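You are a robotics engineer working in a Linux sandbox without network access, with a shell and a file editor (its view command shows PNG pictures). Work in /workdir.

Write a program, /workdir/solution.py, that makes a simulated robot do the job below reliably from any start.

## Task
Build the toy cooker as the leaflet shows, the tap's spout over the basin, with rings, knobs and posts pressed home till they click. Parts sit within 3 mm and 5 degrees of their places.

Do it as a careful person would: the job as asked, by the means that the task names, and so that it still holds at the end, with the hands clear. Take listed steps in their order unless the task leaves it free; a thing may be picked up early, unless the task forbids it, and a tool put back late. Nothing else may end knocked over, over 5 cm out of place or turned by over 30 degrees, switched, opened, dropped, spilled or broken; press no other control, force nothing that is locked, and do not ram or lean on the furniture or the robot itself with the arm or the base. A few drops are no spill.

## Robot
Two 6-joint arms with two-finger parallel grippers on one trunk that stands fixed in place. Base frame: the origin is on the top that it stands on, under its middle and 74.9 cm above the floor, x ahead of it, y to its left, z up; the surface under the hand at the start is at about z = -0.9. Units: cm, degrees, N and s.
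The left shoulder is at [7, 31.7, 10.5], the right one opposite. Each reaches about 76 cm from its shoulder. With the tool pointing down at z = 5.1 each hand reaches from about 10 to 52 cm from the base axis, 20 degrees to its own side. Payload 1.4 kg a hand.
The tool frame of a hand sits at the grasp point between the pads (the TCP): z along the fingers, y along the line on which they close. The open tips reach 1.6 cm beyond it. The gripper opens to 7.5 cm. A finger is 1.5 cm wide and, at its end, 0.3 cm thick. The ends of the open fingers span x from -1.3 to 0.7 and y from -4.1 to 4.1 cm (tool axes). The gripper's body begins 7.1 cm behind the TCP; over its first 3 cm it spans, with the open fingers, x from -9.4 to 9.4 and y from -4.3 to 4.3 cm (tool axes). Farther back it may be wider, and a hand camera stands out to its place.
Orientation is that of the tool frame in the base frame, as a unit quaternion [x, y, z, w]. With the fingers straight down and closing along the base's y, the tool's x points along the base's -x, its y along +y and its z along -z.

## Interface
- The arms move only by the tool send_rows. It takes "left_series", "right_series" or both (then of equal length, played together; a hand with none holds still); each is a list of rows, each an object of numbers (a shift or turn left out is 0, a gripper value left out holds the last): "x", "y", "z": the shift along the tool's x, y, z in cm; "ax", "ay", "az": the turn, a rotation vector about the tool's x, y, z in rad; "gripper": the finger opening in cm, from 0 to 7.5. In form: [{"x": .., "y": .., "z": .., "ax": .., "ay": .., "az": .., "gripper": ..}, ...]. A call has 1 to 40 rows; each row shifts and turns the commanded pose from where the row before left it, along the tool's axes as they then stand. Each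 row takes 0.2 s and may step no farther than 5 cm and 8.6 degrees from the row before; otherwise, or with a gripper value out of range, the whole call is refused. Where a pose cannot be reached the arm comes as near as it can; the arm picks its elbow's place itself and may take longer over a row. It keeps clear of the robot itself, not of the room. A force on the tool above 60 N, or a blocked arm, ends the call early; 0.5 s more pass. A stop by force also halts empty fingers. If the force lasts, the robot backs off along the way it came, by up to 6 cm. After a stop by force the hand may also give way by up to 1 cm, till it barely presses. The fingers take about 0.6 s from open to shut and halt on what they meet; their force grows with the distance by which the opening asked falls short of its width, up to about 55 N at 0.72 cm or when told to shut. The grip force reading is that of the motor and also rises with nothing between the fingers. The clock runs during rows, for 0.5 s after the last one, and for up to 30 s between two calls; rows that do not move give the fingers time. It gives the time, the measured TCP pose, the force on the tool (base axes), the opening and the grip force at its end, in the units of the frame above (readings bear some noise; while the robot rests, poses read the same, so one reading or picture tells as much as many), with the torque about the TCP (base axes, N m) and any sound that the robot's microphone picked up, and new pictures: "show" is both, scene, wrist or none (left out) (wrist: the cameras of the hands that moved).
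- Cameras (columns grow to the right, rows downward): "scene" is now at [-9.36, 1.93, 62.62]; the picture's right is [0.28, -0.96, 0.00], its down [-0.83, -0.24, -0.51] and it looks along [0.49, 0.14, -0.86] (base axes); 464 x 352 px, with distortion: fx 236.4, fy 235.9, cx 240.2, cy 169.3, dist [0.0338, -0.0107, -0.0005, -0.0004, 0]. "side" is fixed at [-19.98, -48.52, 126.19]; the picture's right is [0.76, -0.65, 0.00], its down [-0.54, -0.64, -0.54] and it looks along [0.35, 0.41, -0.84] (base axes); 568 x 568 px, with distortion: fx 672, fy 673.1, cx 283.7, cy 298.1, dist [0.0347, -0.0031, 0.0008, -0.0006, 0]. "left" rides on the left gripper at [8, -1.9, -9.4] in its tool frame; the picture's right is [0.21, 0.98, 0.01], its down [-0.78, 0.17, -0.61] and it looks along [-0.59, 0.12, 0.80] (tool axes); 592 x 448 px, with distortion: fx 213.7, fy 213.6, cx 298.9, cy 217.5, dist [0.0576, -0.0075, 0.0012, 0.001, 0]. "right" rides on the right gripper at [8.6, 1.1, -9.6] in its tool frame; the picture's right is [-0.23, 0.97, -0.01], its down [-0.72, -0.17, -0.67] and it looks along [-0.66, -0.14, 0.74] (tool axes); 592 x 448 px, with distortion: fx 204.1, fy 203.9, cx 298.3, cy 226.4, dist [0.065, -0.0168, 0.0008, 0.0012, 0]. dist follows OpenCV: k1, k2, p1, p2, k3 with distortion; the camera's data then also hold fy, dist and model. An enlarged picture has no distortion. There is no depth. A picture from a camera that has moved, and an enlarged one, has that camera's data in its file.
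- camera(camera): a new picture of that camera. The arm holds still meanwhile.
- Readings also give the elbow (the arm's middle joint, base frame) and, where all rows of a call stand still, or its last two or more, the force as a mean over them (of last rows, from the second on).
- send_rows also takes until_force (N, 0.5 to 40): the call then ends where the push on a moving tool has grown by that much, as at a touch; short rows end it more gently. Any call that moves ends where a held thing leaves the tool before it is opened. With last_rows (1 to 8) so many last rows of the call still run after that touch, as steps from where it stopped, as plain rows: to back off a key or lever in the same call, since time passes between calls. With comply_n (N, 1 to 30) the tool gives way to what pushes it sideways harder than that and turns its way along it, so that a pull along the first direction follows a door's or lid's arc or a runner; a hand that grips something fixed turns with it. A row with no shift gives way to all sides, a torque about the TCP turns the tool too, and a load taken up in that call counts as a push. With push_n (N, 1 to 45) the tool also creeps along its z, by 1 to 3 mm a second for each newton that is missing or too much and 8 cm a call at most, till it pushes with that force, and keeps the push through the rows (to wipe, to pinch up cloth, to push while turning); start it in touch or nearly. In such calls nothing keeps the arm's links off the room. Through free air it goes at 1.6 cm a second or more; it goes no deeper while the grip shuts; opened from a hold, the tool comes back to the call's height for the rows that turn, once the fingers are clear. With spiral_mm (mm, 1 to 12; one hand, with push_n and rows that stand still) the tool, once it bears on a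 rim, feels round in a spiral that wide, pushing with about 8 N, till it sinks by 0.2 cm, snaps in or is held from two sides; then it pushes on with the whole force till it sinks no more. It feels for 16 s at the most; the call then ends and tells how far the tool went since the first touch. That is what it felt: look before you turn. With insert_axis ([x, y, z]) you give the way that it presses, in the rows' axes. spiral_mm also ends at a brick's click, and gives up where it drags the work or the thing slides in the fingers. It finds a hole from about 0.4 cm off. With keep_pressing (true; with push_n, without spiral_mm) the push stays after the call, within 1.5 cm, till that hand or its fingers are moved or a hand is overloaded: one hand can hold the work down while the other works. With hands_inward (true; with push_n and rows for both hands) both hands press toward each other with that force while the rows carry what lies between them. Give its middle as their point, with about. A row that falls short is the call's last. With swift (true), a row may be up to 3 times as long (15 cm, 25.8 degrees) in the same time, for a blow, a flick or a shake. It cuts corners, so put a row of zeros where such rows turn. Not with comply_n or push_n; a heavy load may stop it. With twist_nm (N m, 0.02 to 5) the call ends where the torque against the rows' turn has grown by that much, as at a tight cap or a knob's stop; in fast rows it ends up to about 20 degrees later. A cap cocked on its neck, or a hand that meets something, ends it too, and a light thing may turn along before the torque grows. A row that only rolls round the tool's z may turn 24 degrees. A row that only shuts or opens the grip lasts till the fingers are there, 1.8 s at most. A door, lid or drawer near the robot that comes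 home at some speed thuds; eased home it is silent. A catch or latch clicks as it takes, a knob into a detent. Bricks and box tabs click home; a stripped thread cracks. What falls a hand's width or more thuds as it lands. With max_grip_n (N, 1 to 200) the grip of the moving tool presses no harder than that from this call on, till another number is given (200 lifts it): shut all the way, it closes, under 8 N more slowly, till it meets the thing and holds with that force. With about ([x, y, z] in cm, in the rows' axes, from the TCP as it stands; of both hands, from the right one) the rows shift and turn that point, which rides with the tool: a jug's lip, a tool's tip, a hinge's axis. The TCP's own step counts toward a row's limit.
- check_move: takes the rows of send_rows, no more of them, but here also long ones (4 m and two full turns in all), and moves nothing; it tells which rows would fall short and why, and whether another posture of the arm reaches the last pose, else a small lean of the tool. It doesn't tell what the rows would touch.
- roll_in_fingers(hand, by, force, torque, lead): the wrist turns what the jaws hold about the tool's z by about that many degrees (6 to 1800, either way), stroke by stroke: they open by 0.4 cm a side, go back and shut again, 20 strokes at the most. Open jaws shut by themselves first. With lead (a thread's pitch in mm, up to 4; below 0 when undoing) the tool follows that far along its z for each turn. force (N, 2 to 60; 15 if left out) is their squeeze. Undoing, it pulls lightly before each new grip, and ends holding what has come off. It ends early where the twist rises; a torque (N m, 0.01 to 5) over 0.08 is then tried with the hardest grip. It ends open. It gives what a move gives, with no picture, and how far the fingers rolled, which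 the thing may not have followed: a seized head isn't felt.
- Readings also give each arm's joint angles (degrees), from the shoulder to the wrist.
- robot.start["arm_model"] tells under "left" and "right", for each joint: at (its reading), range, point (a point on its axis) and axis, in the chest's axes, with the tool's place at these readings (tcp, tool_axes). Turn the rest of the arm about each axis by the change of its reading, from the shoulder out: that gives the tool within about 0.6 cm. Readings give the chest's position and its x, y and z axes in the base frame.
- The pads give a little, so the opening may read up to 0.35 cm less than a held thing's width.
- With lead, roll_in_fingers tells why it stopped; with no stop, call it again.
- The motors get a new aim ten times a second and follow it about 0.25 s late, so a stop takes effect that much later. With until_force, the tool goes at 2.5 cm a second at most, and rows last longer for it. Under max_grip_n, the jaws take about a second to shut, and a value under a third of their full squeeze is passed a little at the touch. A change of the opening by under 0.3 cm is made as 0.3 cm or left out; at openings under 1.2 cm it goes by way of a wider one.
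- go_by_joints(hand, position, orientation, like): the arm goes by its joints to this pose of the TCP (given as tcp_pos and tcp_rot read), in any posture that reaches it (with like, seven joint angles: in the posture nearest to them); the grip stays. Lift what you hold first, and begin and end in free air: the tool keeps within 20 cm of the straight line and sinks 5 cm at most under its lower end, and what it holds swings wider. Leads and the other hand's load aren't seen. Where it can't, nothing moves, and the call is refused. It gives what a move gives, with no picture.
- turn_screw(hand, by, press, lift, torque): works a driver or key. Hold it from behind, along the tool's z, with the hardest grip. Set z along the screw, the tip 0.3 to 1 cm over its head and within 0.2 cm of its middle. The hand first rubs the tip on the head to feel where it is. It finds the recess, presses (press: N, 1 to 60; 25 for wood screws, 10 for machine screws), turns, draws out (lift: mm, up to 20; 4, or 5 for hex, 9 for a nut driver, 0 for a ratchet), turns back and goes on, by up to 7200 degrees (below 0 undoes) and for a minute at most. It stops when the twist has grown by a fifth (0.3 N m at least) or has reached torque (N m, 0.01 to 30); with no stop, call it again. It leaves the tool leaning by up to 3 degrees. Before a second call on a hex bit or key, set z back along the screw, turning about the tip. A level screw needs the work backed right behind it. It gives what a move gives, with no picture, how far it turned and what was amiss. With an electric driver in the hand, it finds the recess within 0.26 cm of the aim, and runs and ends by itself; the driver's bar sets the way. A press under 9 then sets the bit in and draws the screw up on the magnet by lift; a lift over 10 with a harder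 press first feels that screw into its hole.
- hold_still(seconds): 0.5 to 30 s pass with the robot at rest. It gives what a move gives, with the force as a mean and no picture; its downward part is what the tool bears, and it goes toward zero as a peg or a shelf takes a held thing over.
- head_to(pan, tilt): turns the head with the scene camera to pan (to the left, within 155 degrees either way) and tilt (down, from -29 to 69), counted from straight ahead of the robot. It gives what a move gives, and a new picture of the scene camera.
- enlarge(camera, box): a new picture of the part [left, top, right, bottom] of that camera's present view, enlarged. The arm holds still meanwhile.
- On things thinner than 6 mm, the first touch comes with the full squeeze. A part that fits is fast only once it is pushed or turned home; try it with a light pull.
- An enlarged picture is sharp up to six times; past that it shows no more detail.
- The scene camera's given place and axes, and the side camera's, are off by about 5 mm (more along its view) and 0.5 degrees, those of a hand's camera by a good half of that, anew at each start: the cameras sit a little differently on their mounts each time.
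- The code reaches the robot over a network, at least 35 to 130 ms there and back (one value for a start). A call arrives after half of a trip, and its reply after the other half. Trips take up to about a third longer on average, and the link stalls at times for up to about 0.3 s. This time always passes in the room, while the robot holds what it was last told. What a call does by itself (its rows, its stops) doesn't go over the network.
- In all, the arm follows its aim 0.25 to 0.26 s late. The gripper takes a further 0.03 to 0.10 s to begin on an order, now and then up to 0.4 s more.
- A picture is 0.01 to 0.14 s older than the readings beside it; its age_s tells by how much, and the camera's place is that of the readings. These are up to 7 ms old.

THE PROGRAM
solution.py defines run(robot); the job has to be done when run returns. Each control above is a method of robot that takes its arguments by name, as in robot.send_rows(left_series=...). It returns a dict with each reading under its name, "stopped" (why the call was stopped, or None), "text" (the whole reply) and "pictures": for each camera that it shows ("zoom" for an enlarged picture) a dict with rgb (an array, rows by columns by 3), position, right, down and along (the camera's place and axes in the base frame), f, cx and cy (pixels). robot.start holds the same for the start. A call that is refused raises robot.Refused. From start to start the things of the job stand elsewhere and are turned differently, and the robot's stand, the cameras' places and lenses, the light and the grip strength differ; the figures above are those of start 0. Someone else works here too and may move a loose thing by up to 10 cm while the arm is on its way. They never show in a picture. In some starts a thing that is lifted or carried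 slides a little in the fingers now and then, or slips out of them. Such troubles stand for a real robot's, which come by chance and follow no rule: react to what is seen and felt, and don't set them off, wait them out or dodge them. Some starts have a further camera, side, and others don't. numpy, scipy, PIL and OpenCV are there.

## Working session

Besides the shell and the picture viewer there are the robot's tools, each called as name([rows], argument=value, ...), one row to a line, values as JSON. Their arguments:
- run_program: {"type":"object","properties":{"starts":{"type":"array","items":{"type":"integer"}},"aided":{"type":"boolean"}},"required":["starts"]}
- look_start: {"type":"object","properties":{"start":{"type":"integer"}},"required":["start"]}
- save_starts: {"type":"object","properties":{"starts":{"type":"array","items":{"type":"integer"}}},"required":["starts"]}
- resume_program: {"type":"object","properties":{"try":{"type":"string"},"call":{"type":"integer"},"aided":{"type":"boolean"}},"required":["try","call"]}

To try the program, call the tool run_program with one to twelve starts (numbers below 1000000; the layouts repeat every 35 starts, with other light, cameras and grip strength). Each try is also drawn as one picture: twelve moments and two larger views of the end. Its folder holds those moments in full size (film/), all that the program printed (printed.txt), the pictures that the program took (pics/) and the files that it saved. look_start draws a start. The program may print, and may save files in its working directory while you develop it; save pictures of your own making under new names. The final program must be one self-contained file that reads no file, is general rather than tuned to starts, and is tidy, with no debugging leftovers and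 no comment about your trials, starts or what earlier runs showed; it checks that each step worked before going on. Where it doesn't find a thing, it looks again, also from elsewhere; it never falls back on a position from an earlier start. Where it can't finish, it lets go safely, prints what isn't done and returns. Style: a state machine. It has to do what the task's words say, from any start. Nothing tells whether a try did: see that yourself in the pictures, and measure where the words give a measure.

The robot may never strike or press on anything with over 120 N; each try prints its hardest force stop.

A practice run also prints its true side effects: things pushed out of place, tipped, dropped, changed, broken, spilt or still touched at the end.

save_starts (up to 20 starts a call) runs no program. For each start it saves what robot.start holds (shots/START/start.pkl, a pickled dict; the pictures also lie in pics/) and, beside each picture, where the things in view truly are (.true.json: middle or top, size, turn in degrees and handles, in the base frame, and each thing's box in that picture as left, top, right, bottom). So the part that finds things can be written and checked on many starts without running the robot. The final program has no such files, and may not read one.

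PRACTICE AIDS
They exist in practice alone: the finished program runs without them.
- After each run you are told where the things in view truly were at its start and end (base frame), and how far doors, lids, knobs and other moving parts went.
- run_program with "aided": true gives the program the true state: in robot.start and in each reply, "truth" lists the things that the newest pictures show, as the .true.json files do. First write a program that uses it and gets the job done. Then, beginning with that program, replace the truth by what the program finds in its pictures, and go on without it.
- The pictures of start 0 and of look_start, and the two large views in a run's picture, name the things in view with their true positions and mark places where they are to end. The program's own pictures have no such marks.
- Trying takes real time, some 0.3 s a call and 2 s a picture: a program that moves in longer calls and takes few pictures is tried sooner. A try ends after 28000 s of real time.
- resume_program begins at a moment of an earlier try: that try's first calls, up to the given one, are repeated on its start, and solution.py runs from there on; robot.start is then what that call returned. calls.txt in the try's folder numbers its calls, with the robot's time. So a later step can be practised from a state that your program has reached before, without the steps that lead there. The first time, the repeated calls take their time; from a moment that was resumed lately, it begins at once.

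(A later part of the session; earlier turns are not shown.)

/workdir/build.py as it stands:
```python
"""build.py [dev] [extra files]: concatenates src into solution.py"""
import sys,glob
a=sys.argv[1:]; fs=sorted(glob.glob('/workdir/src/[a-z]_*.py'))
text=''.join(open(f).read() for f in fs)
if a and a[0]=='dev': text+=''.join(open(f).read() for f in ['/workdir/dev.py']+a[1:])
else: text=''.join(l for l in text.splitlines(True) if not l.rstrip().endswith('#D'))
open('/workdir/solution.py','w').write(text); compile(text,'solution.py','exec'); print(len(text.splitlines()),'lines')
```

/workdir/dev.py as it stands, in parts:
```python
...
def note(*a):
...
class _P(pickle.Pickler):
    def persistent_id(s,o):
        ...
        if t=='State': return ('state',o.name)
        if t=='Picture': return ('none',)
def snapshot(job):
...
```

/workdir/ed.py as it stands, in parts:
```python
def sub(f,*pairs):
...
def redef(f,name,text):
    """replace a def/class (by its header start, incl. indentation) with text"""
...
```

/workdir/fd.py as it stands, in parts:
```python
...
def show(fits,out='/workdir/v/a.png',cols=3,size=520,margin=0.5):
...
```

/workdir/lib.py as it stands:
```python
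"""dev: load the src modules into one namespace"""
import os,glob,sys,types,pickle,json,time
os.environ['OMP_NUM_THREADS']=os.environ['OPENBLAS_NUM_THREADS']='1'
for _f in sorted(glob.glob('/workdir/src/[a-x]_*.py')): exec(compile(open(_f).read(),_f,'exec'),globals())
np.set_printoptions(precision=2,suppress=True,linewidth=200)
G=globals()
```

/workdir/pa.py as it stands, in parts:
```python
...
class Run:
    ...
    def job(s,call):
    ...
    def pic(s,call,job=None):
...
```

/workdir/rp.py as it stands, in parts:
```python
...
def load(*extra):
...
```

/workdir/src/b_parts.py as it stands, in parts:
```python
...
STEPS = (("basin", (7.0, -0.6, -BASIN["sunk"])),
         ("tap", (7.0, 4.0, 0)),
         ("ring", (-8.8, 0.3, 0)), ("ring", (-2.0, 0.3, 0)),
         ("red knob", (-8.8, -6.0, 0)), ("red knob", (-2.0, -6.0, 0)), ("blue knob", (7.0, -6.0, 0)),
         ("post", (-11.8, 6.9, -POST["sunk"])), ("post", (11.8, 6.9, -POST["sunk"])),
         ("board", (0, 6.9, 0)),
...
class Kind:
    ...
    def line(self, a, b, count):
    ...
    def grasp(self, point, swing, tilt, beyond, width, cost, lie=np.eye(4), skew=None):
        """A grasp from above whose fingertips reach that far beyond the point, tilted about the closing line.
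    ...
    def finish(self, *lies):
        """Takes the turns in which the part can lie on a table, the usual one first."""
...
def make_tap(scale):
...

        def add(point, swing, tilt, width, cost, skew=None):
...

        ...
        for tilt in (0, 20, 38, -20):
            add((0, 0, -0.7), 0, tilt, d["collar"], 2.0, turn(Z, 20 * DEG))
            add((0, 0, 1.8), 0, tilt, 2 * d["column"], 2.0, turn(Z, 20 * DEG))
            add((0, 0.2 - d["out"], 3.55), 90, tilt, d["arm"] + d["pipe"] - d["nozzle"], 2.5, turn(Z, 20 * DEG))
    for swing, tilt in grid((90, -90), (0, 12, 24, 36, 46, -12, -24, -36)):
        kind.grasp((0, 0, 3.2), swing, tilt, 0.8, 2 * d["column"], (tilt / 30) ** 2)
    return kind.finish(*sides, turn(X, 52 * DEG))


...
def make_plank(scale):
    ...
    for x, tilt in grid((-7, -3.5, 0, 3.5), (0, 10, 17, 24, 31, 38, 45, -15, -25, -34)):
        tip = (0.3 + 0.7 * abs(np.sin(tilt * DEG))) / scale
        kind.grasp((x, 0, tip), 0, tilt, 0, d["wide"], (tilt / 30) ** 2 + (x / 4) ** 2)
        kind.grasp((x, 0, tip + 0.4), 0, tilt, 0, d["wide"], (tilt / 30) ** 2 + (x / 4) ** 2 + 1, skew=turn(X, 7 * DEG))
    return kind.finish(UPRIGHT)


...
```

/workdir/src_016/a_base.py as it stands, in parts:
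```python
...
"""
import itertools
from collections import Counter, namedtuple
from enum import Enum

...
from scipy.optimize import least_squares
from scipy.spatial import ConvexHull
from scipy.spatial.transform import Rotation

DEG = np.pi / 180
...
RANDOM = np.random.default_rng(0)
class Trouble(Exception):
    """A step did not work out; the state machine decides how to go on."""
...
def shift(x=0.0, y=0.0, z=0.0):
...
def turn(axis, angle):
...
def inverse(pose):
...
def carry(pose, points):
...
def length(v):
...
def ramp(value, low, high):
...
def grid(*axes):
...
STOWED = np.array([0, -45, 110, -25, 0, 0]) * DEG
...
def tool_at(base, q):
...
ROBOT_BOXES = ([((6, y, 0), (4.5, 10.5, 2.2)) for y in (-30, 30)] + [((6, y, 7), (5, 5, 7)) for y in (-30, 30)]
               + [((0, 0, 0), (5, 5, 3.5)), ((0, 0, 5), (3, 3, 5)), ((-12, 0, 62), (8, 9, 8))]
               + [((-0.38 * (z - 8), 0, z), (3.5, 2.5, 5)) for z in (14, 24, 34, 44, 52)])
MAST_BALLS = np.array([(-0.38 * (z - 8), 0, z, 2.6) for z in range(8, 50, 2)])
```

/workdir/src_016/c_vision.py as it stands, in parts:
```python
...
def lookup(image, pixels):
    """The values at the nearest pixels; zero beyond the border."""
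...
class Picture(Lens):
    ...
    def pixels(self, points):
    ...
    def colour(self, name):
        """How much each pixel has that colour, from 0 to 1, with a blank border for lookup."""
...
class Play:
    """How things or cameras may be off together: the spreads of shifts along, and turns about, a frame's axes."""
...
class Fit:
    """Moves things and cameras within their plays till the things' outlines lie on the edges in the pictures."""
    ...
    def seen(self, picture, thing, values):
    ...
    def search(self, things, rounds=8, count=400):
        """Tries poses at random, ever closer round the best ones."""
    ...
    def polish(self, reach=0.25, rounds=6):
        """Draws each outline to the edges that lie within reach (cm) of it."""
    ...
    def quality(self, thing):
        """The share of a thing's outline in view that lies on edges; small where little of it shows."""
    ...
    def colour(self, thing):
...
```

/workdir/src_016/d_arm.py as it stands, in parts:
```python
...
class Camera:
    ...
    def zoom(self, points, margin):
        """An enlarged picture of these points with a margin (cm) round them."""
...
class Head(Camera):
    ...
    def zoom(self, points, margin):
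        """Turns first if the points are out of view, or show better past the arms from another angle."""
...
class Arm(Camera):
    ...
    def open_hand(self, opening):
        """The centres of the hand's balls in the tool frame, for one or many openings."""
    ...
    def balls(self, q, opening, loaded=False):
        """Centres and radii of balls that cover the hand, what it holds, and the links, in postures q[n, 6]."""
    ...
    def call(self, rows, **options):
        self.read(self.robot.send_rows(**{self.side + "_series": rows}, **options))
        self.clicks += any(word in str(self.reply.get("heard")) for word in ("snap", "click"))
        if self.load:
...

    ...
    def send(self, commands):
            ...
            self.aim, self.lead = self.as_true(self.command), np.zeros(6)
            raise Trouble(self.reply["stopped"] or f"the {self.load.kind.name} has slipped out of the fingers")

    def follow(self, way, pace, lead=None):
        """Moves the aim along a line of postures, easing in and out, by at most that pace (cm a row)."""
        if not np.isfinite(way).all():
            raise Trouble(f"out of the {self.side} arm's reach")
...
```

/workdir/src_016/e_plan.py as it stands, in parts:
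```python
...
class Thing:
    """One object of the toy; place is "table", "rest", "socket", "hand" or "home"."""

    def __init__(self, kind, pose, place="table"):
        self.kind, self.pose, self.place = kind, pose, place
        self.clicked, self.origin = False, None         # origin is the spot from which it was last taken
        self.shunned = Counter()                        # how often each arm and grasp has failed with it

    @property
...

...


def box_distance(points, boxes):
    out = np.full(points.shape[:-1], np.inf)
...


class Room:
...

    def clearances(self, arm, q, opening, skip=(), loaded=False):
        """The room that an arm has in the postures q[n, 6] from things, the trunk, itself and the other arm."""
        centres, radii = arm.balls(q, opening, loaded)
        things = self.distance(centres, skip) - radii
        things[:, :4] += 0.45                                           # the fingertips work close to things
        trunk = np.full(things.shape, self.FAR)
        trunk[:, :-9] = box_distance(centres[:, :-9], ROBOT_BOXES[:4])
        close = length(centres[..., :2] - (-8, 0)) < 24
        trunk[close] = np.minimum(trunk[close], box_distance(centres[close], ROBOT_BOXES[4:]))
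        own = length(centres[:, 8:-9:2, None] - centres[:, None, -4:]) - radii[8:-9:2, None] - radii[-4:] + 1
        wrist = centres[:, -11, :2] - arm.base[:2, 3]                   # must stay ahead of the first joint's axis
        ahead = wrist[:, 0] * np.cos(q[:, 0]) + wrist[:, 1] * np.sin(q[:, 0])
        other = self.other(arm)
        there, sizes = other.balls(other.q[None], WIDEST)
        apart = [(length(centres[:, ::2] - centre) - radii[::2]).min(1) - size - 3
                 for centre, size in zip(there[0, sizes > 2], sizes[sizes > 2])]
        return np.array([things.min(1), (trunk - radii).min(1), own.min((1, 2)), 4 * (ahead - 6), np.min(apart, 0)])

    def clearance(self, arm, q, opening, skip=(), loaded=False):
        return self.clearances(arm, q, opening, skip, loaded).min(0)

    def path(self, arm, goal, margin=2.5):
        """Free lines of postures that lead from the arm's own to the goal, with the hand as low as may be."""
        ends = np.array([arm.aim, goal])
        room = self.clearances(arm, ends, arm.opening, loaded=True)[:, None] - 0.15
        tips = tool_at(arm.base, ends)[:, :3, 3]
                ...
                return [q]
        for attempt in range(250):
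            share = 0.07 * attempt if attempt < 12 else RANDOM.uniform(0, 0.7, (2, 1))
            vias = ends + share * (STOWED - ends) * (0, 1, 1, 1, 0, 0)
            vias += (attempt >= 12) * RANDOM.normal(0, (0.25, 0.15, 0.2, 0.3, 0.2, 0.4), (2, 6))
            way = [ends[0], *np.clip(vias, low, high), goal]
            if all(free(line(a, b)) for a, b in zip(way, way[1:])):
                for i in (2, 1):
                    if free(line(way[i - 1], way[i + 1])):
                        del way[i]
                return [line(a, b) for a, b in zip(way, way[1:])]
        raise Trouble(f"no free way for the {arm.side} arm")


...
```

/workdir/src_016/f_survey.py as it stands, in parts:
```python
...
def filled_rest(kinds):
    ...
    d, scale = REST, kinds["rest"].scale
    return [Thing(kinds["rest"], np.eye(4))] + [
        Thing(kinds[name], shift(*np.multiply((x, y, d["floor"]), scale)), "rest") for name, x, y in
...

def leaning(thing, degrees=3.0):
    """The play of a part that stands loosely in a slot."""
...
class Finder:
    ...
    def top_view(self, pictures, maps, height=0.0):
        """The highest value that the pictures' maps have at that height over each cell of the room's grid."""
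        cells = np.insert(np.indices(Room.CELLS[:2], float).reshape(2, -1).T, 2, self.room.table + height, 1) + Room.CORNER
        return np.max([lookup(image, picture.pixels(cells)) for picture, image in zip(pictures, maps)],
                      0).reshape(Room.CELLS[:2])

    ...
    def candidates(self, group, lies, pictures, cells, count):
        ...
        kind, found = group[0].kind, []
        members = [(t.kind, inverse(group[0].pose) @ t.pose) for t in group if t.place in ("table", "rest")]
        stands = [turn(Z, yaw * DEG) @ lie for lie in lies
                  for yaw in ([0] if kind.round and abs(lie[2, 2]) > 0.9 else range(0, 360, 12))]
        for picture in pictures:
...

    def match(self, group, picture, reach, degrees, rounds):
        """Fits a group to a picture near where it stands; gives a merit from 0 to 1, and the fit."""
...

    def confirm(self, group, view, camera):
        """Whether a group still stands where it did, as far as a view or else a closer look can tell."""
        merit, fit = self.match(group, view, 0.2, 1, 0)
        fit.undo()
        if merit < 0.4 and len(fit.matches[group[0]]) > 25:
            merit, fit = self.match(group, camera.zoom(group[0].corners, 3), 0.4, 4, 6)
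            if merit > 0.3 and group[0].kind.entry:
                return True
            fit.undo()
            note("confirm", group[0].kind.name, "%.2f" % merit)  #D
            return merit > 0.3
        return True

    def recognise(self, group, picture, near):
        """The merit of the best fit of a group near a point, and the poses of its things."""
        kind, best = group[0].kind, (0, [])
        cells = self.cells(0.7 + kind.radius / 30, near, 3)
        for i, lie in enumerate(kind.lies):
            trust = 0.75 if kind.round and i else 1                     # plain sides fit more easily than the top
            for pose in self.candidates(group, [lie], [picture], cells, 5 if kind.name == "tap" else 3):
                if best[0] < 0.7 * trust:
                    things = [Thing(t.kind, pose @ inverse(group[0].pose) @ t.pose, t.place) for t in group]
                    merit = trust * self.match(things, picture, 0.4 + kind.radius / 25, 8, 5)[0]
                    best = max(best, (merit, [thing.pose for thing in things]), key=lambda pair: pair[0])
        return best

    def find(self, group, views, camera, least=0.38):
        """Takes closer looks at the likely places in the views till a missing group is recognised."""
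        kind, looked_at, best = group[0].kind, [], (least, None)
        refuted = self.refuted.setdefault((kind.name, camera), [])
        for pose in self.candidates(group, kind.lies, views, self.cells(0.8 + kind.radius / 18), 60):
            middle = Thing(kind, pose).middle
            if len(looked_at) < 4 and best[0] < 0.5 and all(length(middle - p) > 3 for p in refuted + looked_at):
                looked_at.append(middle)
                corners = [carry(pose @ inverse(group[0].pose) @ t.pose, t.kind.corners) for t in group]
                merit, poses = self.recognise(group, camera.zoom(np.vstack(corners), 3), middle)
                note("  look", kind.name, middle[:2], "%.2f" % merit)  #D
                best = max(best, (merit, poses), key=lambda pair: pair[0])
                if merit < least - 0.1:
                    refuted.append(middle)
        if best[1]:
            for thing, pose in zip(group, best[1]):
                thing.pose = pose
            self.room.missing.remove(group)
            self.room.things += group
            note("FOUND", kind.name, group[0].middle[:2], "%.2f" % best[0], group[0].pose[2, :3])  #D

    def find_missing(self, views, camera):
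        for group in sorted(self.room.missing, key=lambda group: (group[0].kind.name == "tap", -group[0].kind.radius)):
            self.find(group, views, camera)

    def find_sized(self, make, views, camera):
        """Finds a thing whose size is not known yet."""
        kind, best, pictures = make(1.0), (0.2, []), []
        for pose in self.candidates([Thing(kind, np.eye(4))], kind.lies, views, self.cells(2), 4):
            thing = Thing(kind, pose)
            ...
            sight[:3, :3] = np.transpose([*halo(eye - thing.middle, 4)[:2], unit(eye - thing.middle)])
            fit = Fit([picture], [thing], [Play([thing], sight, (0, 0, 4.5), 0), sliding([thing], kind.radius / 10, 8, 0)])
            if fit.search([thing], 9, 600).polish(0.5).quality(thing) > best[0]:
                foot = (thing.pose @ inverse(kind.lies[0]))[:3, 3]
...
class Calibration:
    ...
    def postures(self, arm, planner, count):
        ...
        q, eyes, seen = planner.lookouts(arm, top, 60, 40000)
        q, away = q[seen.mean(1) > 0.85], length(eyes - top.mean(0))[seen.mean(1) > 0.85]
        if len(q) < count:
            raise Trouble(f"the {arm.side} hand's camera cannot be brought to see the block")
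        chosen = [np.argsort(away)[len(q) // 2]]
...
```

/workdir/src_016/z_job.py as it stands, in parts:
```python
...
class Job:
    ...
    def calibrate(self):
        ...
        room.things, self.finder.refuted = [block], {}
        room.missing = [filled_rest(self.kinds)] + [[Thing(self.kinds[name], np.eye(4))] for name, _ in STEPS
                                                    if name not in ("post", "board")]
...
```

```bash
cd /workdir && ./py <<'E'
from ed import *
sub('a','import itertools\n','import itertools\nimport re\n',
'from scipy.spatial import ConvexHull\n','from scipy.spatial import ConvexHull\nfrom scipy.spatial.distance import cdist\n',
'MAST_BALLS =','''GUARDED_BOXES = [((6, y, 0), half) for y in (-30, 30) for half in ((0.6, 7.4, 4.1), (2.3, 1.5, 12.1))]
GUARD_ROOM = 4.2                                        # the robot stops a hand that comes this near to those boxes
MAST_BALLS =''')
sub('b','''            add((0, 0, -0.7), 0, tilt, d["collar"], 2.0, turn(Z, 20 * DEG))''',
'''            add((0, 0, -0.7), 0, tilt, 0.6 * d["tenon"] + 0.4 * d["collar"], 2.0, turn(Z, 20 * DEG))''',
'''    for swing, tilt in grid((90, -90), (0, 12, 24, 36, 46, -12, -24, -36)):
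        kind.grasp((0, 0, 3.2), swing, tilt, 0.8, 2 * d["column"], (tilt / 30) ** 2)
    return kind.finish(*sides, turn(X, 52 * DEG))''',
'''    for swing, tilt in grid((90, -90), (0, 12, 24, 36, 46, 52, 58, 75, 93, 110, -12, -24, -36, -45, -60, -93, -110)):
        kind.grasp((0, 0, 3.2), swing, tilt, 0.8 if abs(tilt) < 50 else 0.3, 2 * d["column"], min((tilt / 30) ** 2, 3))
    return kind.finish(*sides, turn(X, 52 * DEG), turn(X, -93 * DEG))''',
'''        kind.grasp((x, 0, tip), 0, tilt, 0, d["wide"], (tilt / 30) ** 2 + (x / 4) ** 2)
        kind.grasp((x, 0, tip + 0.4), 0, tilt, 0, d["wide"], (tilt / 30) ** 2 + (x / 4) ** 2 + 1, skew=turn(X, 7 * DEG))''',
'''        kind.grasp((x, 0, tip), 0, tilt, 0, d["wide"], cost)
        kind.grasp((x, 0, tip + 0.4), 0, tilt, 0, d["wide"], cost + 1, skew=turn(X, 7 * DEG))''',
'''        tip = (0.3 + 0.7 * abs(np.sin(tilt * DEG))) / scale
''','''        tip, cost = (0.3 + 0.7 * abs(np.sin(tilt * DEG))) / scale, (tilt / 30) ** 2 + (x / 4) ** 2
''')
sub('d','''        self.read(self.robot.send_rows(**{self.side + "_series": rows}, **options))
''','''        reply = self.robot.send_rows(**{self.side + "_series": rows}, **options)
        for arm in self.room.arms:
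            arm.read(reply)
''',
'''            raise Trouble(self.reply["stopped"] or f"the {self.load.kind.name} has slipped out of the fingers")
''','''            raise Trouble(self.reply["stopped"] or f"the {self.load.kind.name} has slipped out of the fingers")
        short = re.search(r"short by ([\\d.]+) cm and ([\\d.]+)", self.reply["text"])
        if short and float(short[1]) + float(short[2]) / 10 > 0.55:
            raise Trouble(f"the {self.side} arm has fallen short of its aim")
''')
redef('e','    def clearances','''
    def clearances(self, arm, q, opening, skip=(), loaded=False):
        """The room that an arm has in the postures q[n, 6] from things, the trunk, itself and the other arm."""
        centres, radii = arm.balls(q, opening, loaded)
        things = self.distance(centres, skip) - radii
        things[:, :4] += 0.45                                           # the fingertips work close to things
        trunk = np.full(things.shape, self.FAR)
        trunk[:, :-9] = box_distance(centres[:, :-9], ROBOT_BOXES[:4])
        close = length(centres[..., :2] - (-8, 0)) < 24
        trunk[close] = np.minimum(trunk[close], box_distance(centres[close], ROBOT_BOXES[4:]))
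        trunk = (trunk - radii).min(1)
        close = trunk < 6
        read = carry(tool_at(arm.given_base, q[close] - arm.offsets),
                     arm.open_hand(np.broadcast_to(opening, close.shape)[close]))
        guarded = np.minimum(box_distance(read, GUARDED_BOXES) - GUARD_ROOM, box_distance(read, ROBOT_BOXES[4:6]) - 0.7)
        trunk[close] = np.minimum(trunk[close], (guarded - arm.hand[:, 3]).min(1))
        own = length(centres[:, 8:-9:2, None] - centres[:, None, -4:]) - radii[8:-9:2, None] - radii[-4:] + 1
        wrist = centres[:, -11, :2] - arm.base[:2, 3]                   # must stay ahead of the first joint's axis
        ahead = wrist[:, 0] * np.cos(q[:, 0]) + wrist[:, 1] * np.sin(q[:, 0])
        other, apart = self.other(arm), np.full(things.shape, 2 * self.FAR)
        there, sizes = other.balls(other.q[None], other.opening, True)
        close = ((centres > there.min(1) - self.FAR) & (centres < there.max(1) + self.FAR)).all(2)
        apart[close] = (cdist(centres[close], there[0]) - sizes).min(1)
        return np.array([things.min(1), trunk, own.min((1, 2)), 4 * (ahead - 6), (apart - radii).min(1) - 3])
''')
sub('e','''        for attempt in range(250):
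            share = 0.07 * attempt if attempt < 12 else RANDOM.uniform(0, 0.7, (2, 1))
            vias = ends + share * (STOWED - ends) * (0, 1, 1, 1, 0, 0)
            vias += (attempt >= 12) * RANDOM.normal(0, (0.25, 0.15, 0.2, 0.3, 0.2, 0.4), (2, 6))
            way = [ends[0], *np.clip(vias, low, high), goal]
            if all(free(line(a, b)) for a, b in zip(way, way[1:])):
                for i in (2, 1):
                    if free(line(way[i - 1], way[i + 1])):
                        del way[i]
                return [line(a, b) for a, b in zip(way, way[1:])]
''','''        trees = [[[end]] for end in ends]                               # free ways that lead off from either end
        for attempt in range(800):
            tree, others = trees[attempt % 2], trees[1 - attempt % 2]
            way = tree[RANDOM.integers(len(tree)) if attempt > 12 else 0]
            via = way[-1] + min(0.05 * attempt + 0.1, RANDOM.uniform(0, 0.7)) * (STOWED - way[-1]) * (0, 1, 1, 1, 0, 0)
            via += RANDOM.uniform(0, min(attempt / 30, 1.5)) * RANDOM.normal(0, (0.25, 0.2, 0.25, 0.3, 0.2, 0.4))
            way = way + [np.clip(via, low, high)]
            if free(line(*way[-2:])):
                tree.append(way)
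                for onward in sorted(others, key=lambda onward: length(onward[-1] - way[-1]))[:2]:
                    if free(line(way[-1], onward[-1])):
                        way = (way + onward[::-1])[::1 - 2 * (attempt % 2)]
                        for i in range(len(way) - 2, 0, -1):
                            if free(line(way[i - 1], way[i + 1])):
                                del way[i]
                        return [line(a, b) for a, b in zip(way, way[1:])]
''')
sub('f','''        q, away = q[seen.mean(1) > 0.85], length(eyes - top.mean(0))[seen.mean(1) > 0.85]
        if len(q) < count:
''','''        good = seen.mean(1) >= np.clip(np.sort(seen.mean(1))[-6 * count:].min(initial=1), 0.5, 0.85)
        q, away = q[good], length(eyes - top.mean(0))[good]
        if len(q) < count:
''')
E
grep -B1 -A3 "no free way" runs/016_start41/notes.txt | cut -c1-150| head; grep -A1 "cannot be brought" runs/016_start{43,61}/notes.txt; cat tplan.py
```

```text
[520 88] == TAKE
[521 90] TROUBLE no free way for the right arm
[521 90] == RECOVER
[521 90] == SURVEY
[523 90] == ARRANGE
--
[523 90] == TAKE
[524 92] TROUBLE no free way for the right arm
[524 92] == RECOVER
[524 92] == SURVEY
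runs/016_start43/notes.txt:[16 4] TROUBLE the left hand's camera cannot be brought to see the block
runs/016_start43/notes.txt-[16 4] == RECOVER
--
runs/016_start43/notes.txt:[25 7] TROUBLE the left hand's camera cannot be brought to see the block
runs/016_start43/notes.txt-[25 7] == RECOVER
--
runs/016_start61/notes.txt:[38 10] TROUBLE the right hand's camera cannot be brought to see the block
runs/016_start61/notes.txt-[38 10] == RECOVER
--
runs/016_start61/notes.txt:[67 20] TROUBLE the right hand's camera cannot be brought to see the block
runs/016_start61/notes.txt-[67 20] == RECOVER
--
runs/016_start61/notes.txt:[96 31] TROUBLE the right hand's camera cannot be brought to see the block
runs/016_start61/notes.txt-[96 31] == RECOVER
from lib import *
from tr import truth
def world(s):
    Tt=truth(s); g=lambda n:[x for x in Tt if x['name']==n]
    b=g('toy cooker block')[0]; sc=b['size'][0]/27; z0=b['foot_top_z'][0]; K=make_kinds(sc); room=Room(); room.table=z0
    def at(t,kind,lie=0,dz=0,dy=0): return shift(*t['centre'][:2],z0+dz)@turn(Z,(t['yaw']+dy)*DEG)
    names={'toy cooker block':'block','parts rest':'rest','toy sink basin':'basin','toy tap':'tap','toy hob ring':'ring','red toy knob':'red knob','blue toy knob':'blue knob','grooved post':'post','tiled back board':'board','red toy plank':'plank'}
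    H=np.zeros(room.CELLS[:2]); P=grid(np.arange(room.CELLS[0]),np.arange(room.CELLS[1]),[0])+room.CORNER
    for t in Tt:
        if t['name'] in names:
            k=K[names[t['name']]]; M=at(t,k)
            if k.name in('post','board'): room.things.append(Thing(k,shift(z=.6*sc)@M,'rest'))
            else: room.things.append(Thing(k,M@k.lies[(2 if s==8 else s%2) if k.name=='tap' else 0]))
        elif t['name']=='leaflet': room.things.append(Thing(make_leaflet(t['size'][0]/42),at(t,0)))
        else:
            l=carry(inverse(at(t,0)),P); H[((abs(l[:,0])<t['size'][0]/2)&(abs(l[:,1])<t['size'][1]/2)).reshape(H.shape)]=t['size'][2]+3
    room.set_clutter(H)
    R=types.SimpleNamespace(start=pickle.load(open(f"/workdir/shots/{s}/start.pkl","rb"))); room.arms=[Arm(R,room,h) for h in ARM_BASES]
    for a in room.arms: a.read_q=a.aim=STOWED
    return room,K,sc
if __name__=='__main__':
  for s in (map(int,sys.argv[1:]) if sys.argv[1:] else range(35)):
    t0=time.time(); room,K,sc=world(s); pl=Planner(room); blk=[t for t in room.things if t.kind.name=='block'][0]; out=[]
    c0=pl.building_cost(blk,blk.pose,STEPS); P=pl.better_stand(blk,STEPS); pre='%3.0f'%c0
    if P is not None:
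        c,arm,g,aside=pl.drag(blk,P); pre+='>%2.0f %s(%3.0f,%3.0f,%3.0f)%s'%(pl.building_cost(blk,P,STEPS,aside),arm.side[0],*(P-blk.pose)[:2,3],np.degrees(heading(inverse(blk.pose)@P)),''.join(t.kind.name[:2] for t in aside))
        for t in aside:
            c,m=pl.way_aside(t,[Thing(blk.kind,p) for p in blend(blk.pose,P,np.linspace(0,1,4))])
            if np.isfinite(c): t.pose=m.target.pose
            else: pre+='!'
        blk.pose=P
    t1=time.time()-t0; B=blk.pose
    for i,(name,p) in enumerate(STEPS):
        loose,goals=pl.open_step(STEPS[i:]); goal=goals[0]; t,r=allot(loose,goals,pl.route)
        if np.isfinite(r[0]): m=r[1]; out.append('%s%s%.0f/%d'%(m.arm.side[0].upper(),{'home':'','table':'t','socket':'s'}[m.target.place],r[0],np.degrees(np.arccos(-K[name].grasps[m.grasp][2,2]))))
        else: out.append('**'+name[:5])
        t.pose=goal.pose; t.place='home'
    print('%2d %-28s'%(s,pre),' '.join('%-5s'%o for o in out),'%.0f/%.0fs'%(t1,time.time()-t0),flush=True)
```

```bash
cd /workdir && python3 build.py dev; ./py <<'E'
from fd import *
for d,c in (('016_start43',15),('016_start61',37)):
    R=Run(d); job=R.job(c); blk=job.room.block
    for a in job.room.arms: a.read_q=a.aim=STOWED
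    for a in job.room.arms:
        top = carry(blk.pose, blk.kind.points[blk.kind.points[:, 2] == 0][::9])
        q,e,seen=job.planner.lookouts(a,top,60,40000); print(d,a.side,blk.middle,len(q),np.sort(seen.mean(1))[::-1][[0,5,10,30,60]] if len(q)>60 else np.sort(seen.mean(1)))
R=Run('016_start41'); job=R.job(520); m=job.move; a=m.arm; a.opening=5
tool=m.source@job.thing.kind.grasps[m.grasp]@shift(z=-3.5); way=a.way_up(tool,10); cl=job.room.clearances(a,way,5.); print(cl[:,::3]); print(way[3]/DEG)
for i in range(3):
    t=time.time()
    try: w=job.room.path(a,way[3]); print([(x[-1]/DEG).round() for x in w],time.time()-t)
    except Exception as e: print(e,time.time()-t)
E
```

```text
2360 lines
016_start43 left [28.01 15.22  3.64] 872 [1.   0.87 0.83 0.74 0.65]
016_start43 right [28.01 15.22  3.64] 883 [1. 1. 1. 1. 1.]
016_start61 left [ 21.21 -12.33   3.61] 843 [1. 1. 1. 1. 1.]
016_start61 right [ 21.21 -12.33   3.61] 804 [0.87 0.83 0.83 0.74 0.61]
[[ 2.69  4.03  5.46  6.92  7.    7.    7.  ]
 [ 1.82  2.57  3.39  4.03  3.98  3.88  3.88]
 [ 3.97  3.74  3.71  3.9   4.27  4.82  5.06]
 [57.51 57.51 57.51 57.51 57.51 57.51 57.51]
 [16.   16.   16.   16.   16.   16.   16.  ]]
[133.16 -14.58 129.17  64.72   0.27  13.16]
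[array([  8., -44., 125., -31.,  -6.,  19.]), array([131., -47., 114.,  11.,   9.,  22.]), array([140., -14., 128.,  55.,   5.,   8.]), array([133., -15., 129.,  65.,   0.,  13.])] 2.440582513809204
[array([ 11., -52., 121., -19.,   9.,  21.]), array([128., -52., 122.,  -7.,  24.,  20.]), array([145., -41., 130.,  11.,  10.,  34.]), array([133., -15., 129.,  65.,   0.,  13.])] 3.947526454925537
[array([ 11., -58., 139., -11., -10.,  14.]), array([147., -49., 123.,  -9.,  17.,  44.]), array([136., -26., 124.,  46.,  -1.,  15.]), array([133., -15., 129.,  65.,   0.,  13.])] 0.7024991512298584
```

```bash
cd /workdir && ./py <<'E'
from ed import *
sub('e','''            tree, others = trees[attempt % 2], trees[1 - attempt % 2]
''','''            tree, others, margin = trees[attempt % 2], trees[1 - attempt % 2], 0.999 * margin
''',
'''        self.clicked, self.origin = False, None         # origin is the spot from which it was last taken
''','''        self.clicked, self.origin = False, None         # origin is the spot from which it was last taken
        self.step = None                                # the step of the leaflet that it has done
''',
'''def box_distance(points, boxes):''','''def set_down(group, pose):
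    """Moves a group of things as one, so that the first has this pose."""
    change = pose @ inverse(group[0].pose)
    for thing in group:
        thing.pose = change @ thing.pose
    return group


def copy_at(group, pose):
    return set_down([Thing(thing.kind, thing.pose, thing.place) for thing in group], pose)


def box_distance(points, boxes):''')
redef('f','def leaning','''
def leaning(thing, reach, degrees):
    """The play of a part that stands loosely in a slot."""
    return Play([thing], thing.pose @ shift(z=0.8), (reach, reach, reach / 3),
                (degrees, 0.1, 0.3) if thing.kind.name == "board" else degrees)
''')
redef('f','    def match','''
    def match(self, group, pose, picture, reach, degrees, rounds):
        """Fits a group to a picture near a pose; gives a merit from 0 to 1, the pose, and how many points showed."""
        things = copy_at(group, pose)
        plays = [sliding(things, reach, degrees)]
        plays += [leaning(t, 0.06, 2 if t.kind.name == "board" else 0.3) for t in things[1:] if t.place == "rest"]
        fit = Fit([picture], things, plays, [thing for thing in self.room.things if thing not in group])
        fit.search(things[:4], rounds, 200 * len(plays)).polish()
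        merit = np.mean([fit.quality(thing) for thing in things[:len(plays)]]) * ramp(fit.colour(things[0]), 0.05, 0.4)
        self.fit = fit  #D
        return merit, things[0].pose, len(fit.matches[things[0]])
''')
redef('f','    def confirm','''
    def confirm(self, group, view, camera):
        """Whether a group still stands about where it did, as far as a view or else a closer look can tell."""
        merit, pose, shown = self.match(group, group[0].pose, view, 0.2, 1, 0)
        if merit < 0.4 and shown > 25:
            merit, pose, _ = self.match(group, group[0].pose, camera.zoom(group[0].corners, 3), 0.4, 4, 6)
            note("confirm", group[0].kind.name, "%.2f" % merit)  #D
            if merit < 0.3:
                return False
            set_down(group, pose)
        return True
''')
redef('f','    def recognise','''
    def recognise(self, group, picture, near):
        """The merit and the pose of the best fit of a group near a point."""
        kind, best = group[0].kind, (0, None)
        cells = self.cells(0.7 + kind.radius / 30, near, 3)
        for i, lie in enumerate(kind.lies):
            trust = 0.75 if kind.round and i else 1                     # plain sides fit more easily than the top
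            for pose in self.candidates(group, [lie], [picture], cells, 5 if kind.name == "tap" else 3):
                if best[0] < 0.7 * trust:
                    merit, pose, _ = self.match(group, pose, picture, 0.4 + kind.radius / 25, 8, 5)
                    best = max(best, (trust * merit, pose), key=lambda pair: pair[0])
        return best
''')
redef('f','    def find(','''
    def find(self, group, views, camera, least=0.38):
        """Takes closer looks where a missing group last was, and at likely places in the views, till it is found."""
        first, kind, looked_at, found = group[0], group[0].kind, [], [(least, None, None)]
        refuted = self.refuted.setdefault((kind.name, camera), [])

        def closer_look(pose):
            return camera.zoom(np.vstack([thing.corners for thing in copy_at(group, pose)]), 3)

        if first.place and camera.name == "scene":
            found.append((*self.match(group, first.pose, closer_look(first.pose), 0.6, 4, 7)[:2], first.place))
            note("  recall", kind.name, "%.2f" % found[-1][0])  #D
        for pose in self.candidates(group, kind.lies, views, self.cells(0.8 + kind.radius / 18), 60):
            middle = Thing(kind, pose).middle
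            if len(looked_at) == 4 or found[-1][0] > 0.55:
                break
            if all(length(middle - point) > 3 for point in refuted + looked_at):
                looked_at.append(middle)
                found.append((*self.recognise(group, closer_look(pose), middle), "table"))
                note("  look", kind.name, middle[:2], "%.2f" % found[-1][0])  #D
                if found[-1][0] < least - 0.1:
                    refuted.append(middle)
        _, pose, place = max(found, key=lambda find: find[0])
        if place:
            first.place = place
            self.room.missing.remove(group)
            self.room.things += set_down(group, pose)
            note("FOUND", kind.name, first.middle[:2], "%.2f" % _, first.pose[2, :3])  #D
''')
sub('f','''        members = [(t.kind, inverse(group[0].pose) @ t.pose) for t in group if t.place in ("table", "rest")]
''','''        members = [(t.kind, inverse(group[0].pose) @ t.pose) for t in group
                   if t is group[0] or (t.place, t.kind.name) == ("rest", "post")]
''',
'return [Thing(kinds["rest"], np.eye(4))] + [','return [Thing(kinds["rest"], np.eye(4), None)] + [',
'''        cells = np.insert(np.indices(Room.CELLS[:2], float).reshape(2, -1).T, 2, self.room.table + height, 1) + Room.CORNER
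        return np.max([lookup(image, picture.pixels(cells)) for picture, image in zip(pictures, maps)],
''','''        cells = np.insert(np.indices(Room.CELLS[:2], float).reshape(2, -1).T, 2, self.room.table + height, 1)
        return np.max([lookup(image, picture.pixels(cells + Room.CORNER)) for picture, image in zip(pictures, maps)],
''',
'''            fit = Fit([picture], [thing], [Play([thing], sight, (0, 0, 4.5), 0), sliding([thing], kind.radius / 10, 8, 0)])
''','''            plays = [Play([thing], sight, (0, 0, 4.5), 0), sliding([thing], kind.radius / 10, 8, 0)]
            fit = Fit([picture], [thing], plays)
''')
sub('e','''"""One object of the toy; place is "table", "rest", "socket", "hand" or "home"."""''','''"""One object of the toy; place is "table", "rest", "socket", "hand", "home", or None where that is not known."""''')
sub('z','room.missing = [filled_rest(self.kinds)] + [[Thing(self.kinds[name], np.eye(4))] for name, _ in STEPS','room.missing = [filled_rest(self.kinds)] + [[Thing(self.kinds[name], np.eye(4), None)] for name, _ in STEPS')
sub('dev.py',"if t=='Picture': return","if t in('Picture','Fit'): return")
E
python3 build.py dev; grep -h -E "look (tap|rest)" runs/016_start*/notes.txt | wc -l; for s in 36 42 65; do grep -E "look (tap|rest)|FOUND (tap|rest)" runs/016_start$s/notes.txt | head -14 | tr '\n' ';'; echo; done
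```

```text
2384 lines
794
[14 3]   look rest [71.57 43.39] 0.73;[14 3] FOUND rest [67.62 41.58] 0.73 [0. 0. 1.];[72 24]   look rest [68.77 42.18] 0.74;[72 24] FOUND rest [68.04 41.52] 0.74 [0. 0. 1.];[84 31]   look tap [56.44  9.85] 0.41;[85 32]   look tap [59.52  9.85] 0.35;[87 33]   look tap [70.83 78.73] 0.13;[88 33]   look tap [67.75 77.7 ] 0.15;[88 33] FOUND tap [57.28 11.01] 0.41 [-1.    0.   -0.05];[956 165]   look rest [63.99 40.58] 0.22;[957 166]   look rest [70.37 42.18] 0.27;[958 166]   look rest [52.82 38.99] 0.12;[959 166]   look rest [70.37 37.39] 0.18;[962 167]   look rest [68.77 40.58] 0.30;
[14 3]   look rest [46.22 48.74] 0.80;[14 3] FOUND rest [47.04 49.17] 0.80 [0. 0. 1.];[73 28]   look rest [49.04 49.98] 0.82;[73 28] FOUND rest [47.77 48.91] 0.82 [0. 0. 1.];[81 33]   look tap [24.77 44.13] 0.49;[83 34]   look tap [37.88 66.31] 0.00;[85 34]   look tap [33.85 76.4 ] 0.14;[86 35]   look tap [23.76 40.1 ] 0.23;[86 35] FOUND tap [24.71 44.42] 0.49 [-1.    0.   -0.05];[830 134]   look rest [47.51 48.46] 0.81;[830 134] FOUND rest [47.43 49.17] 0.81 [0. 0. 1.];[852 137]   look rest [47.51 49.98] 0.70;[852 137] FOUND rest [47.41 49.2 ] 0.70 [0. 0. 1.];[874 139]   look rest [49.04 48.46] 0.38;
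[20 3]   look rest [49.64 54.95] 0.70;[20 3] FOUND rest [48.99 55.33] 0.70 [0. 0. 1.];[80 28]   look rest [48.31 55.29] 0.76;[80 28] FOUND rest [47.24 54.45] 0.76 [0. 0. 1.];[89 34]   look tap [35.99 64.5 ] 0.34;[90 35]   look tap [35.99 67.59] 0.35;[91 35]   look tap [32.91 62.44] 0.36;[92 36]   look tap [ 61.72 -37.37] 0.27;[95 38]   look tap [20.56 94.35] 0.19;[96 39]   look tap [33.93 92.29] 0.15;[97 39]   look tap [37.02 93.32] 0.19;[98 40]   look tap [30.85 64.5 ] 0.10;[101 41]   look tap [ 4.09 83.03] 0.03;[102 42]   look tap [73.04 70.68] 0.39;
```

```bash
cd /workdir && ./py <<'E'
from fd import *
fits=[]
for d,c,near in (('016_start36',84,(56.4,9.85)),('016_start42',81,(24.8,44.1)),('016_start65',90,(36,67.6)),('016_start65',102,(73,70.7))):
    R=Run(d); job=R.job(c); 
    while R.L[c][0]!='enlarge': c-=1
    p=R.pic(c,job); g=[G['Thing'](job.kinds['tap'],np.eye(4))]
    m,pose=job.finder.recognise(g,p,np.array(near)); m2=job.finder.match(g,pose,p,.05,.5,0); f=job.finder.fit; fits.append(f); print(m,f.quality(f.things[0]),f.colour(f.things[0]),pose[2,:3])
for d,c in (('016_start35',332),('016_start42',272)):
    R=Run(d); job=R.job(c); p=R.pic(c,job); t=job.thing
    f=G['Fit']([p],[t],[G['sliding']([t],.45,5,.15)],job.room.things).search([t],7).polish(); fits.append(f); print(f.quality(t))
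show(fits,size=440)
E
```

```text
0.40403193056902353 0.41478813198555364 0.9658583 [-1.    0.   -0.05]
0.49669527031097704 0.4924718186162417 0.97660476 [-1.    0.   -0.05]
0.5001347556771587 0.4995311949808598 0.6172826 [ 0.   -1.   -0.05]
0.43255441485191554 0.43606678309278185 0.5926633 [0.   0.79 0.62]
0.44781387863175987
0.4445410518238107
```

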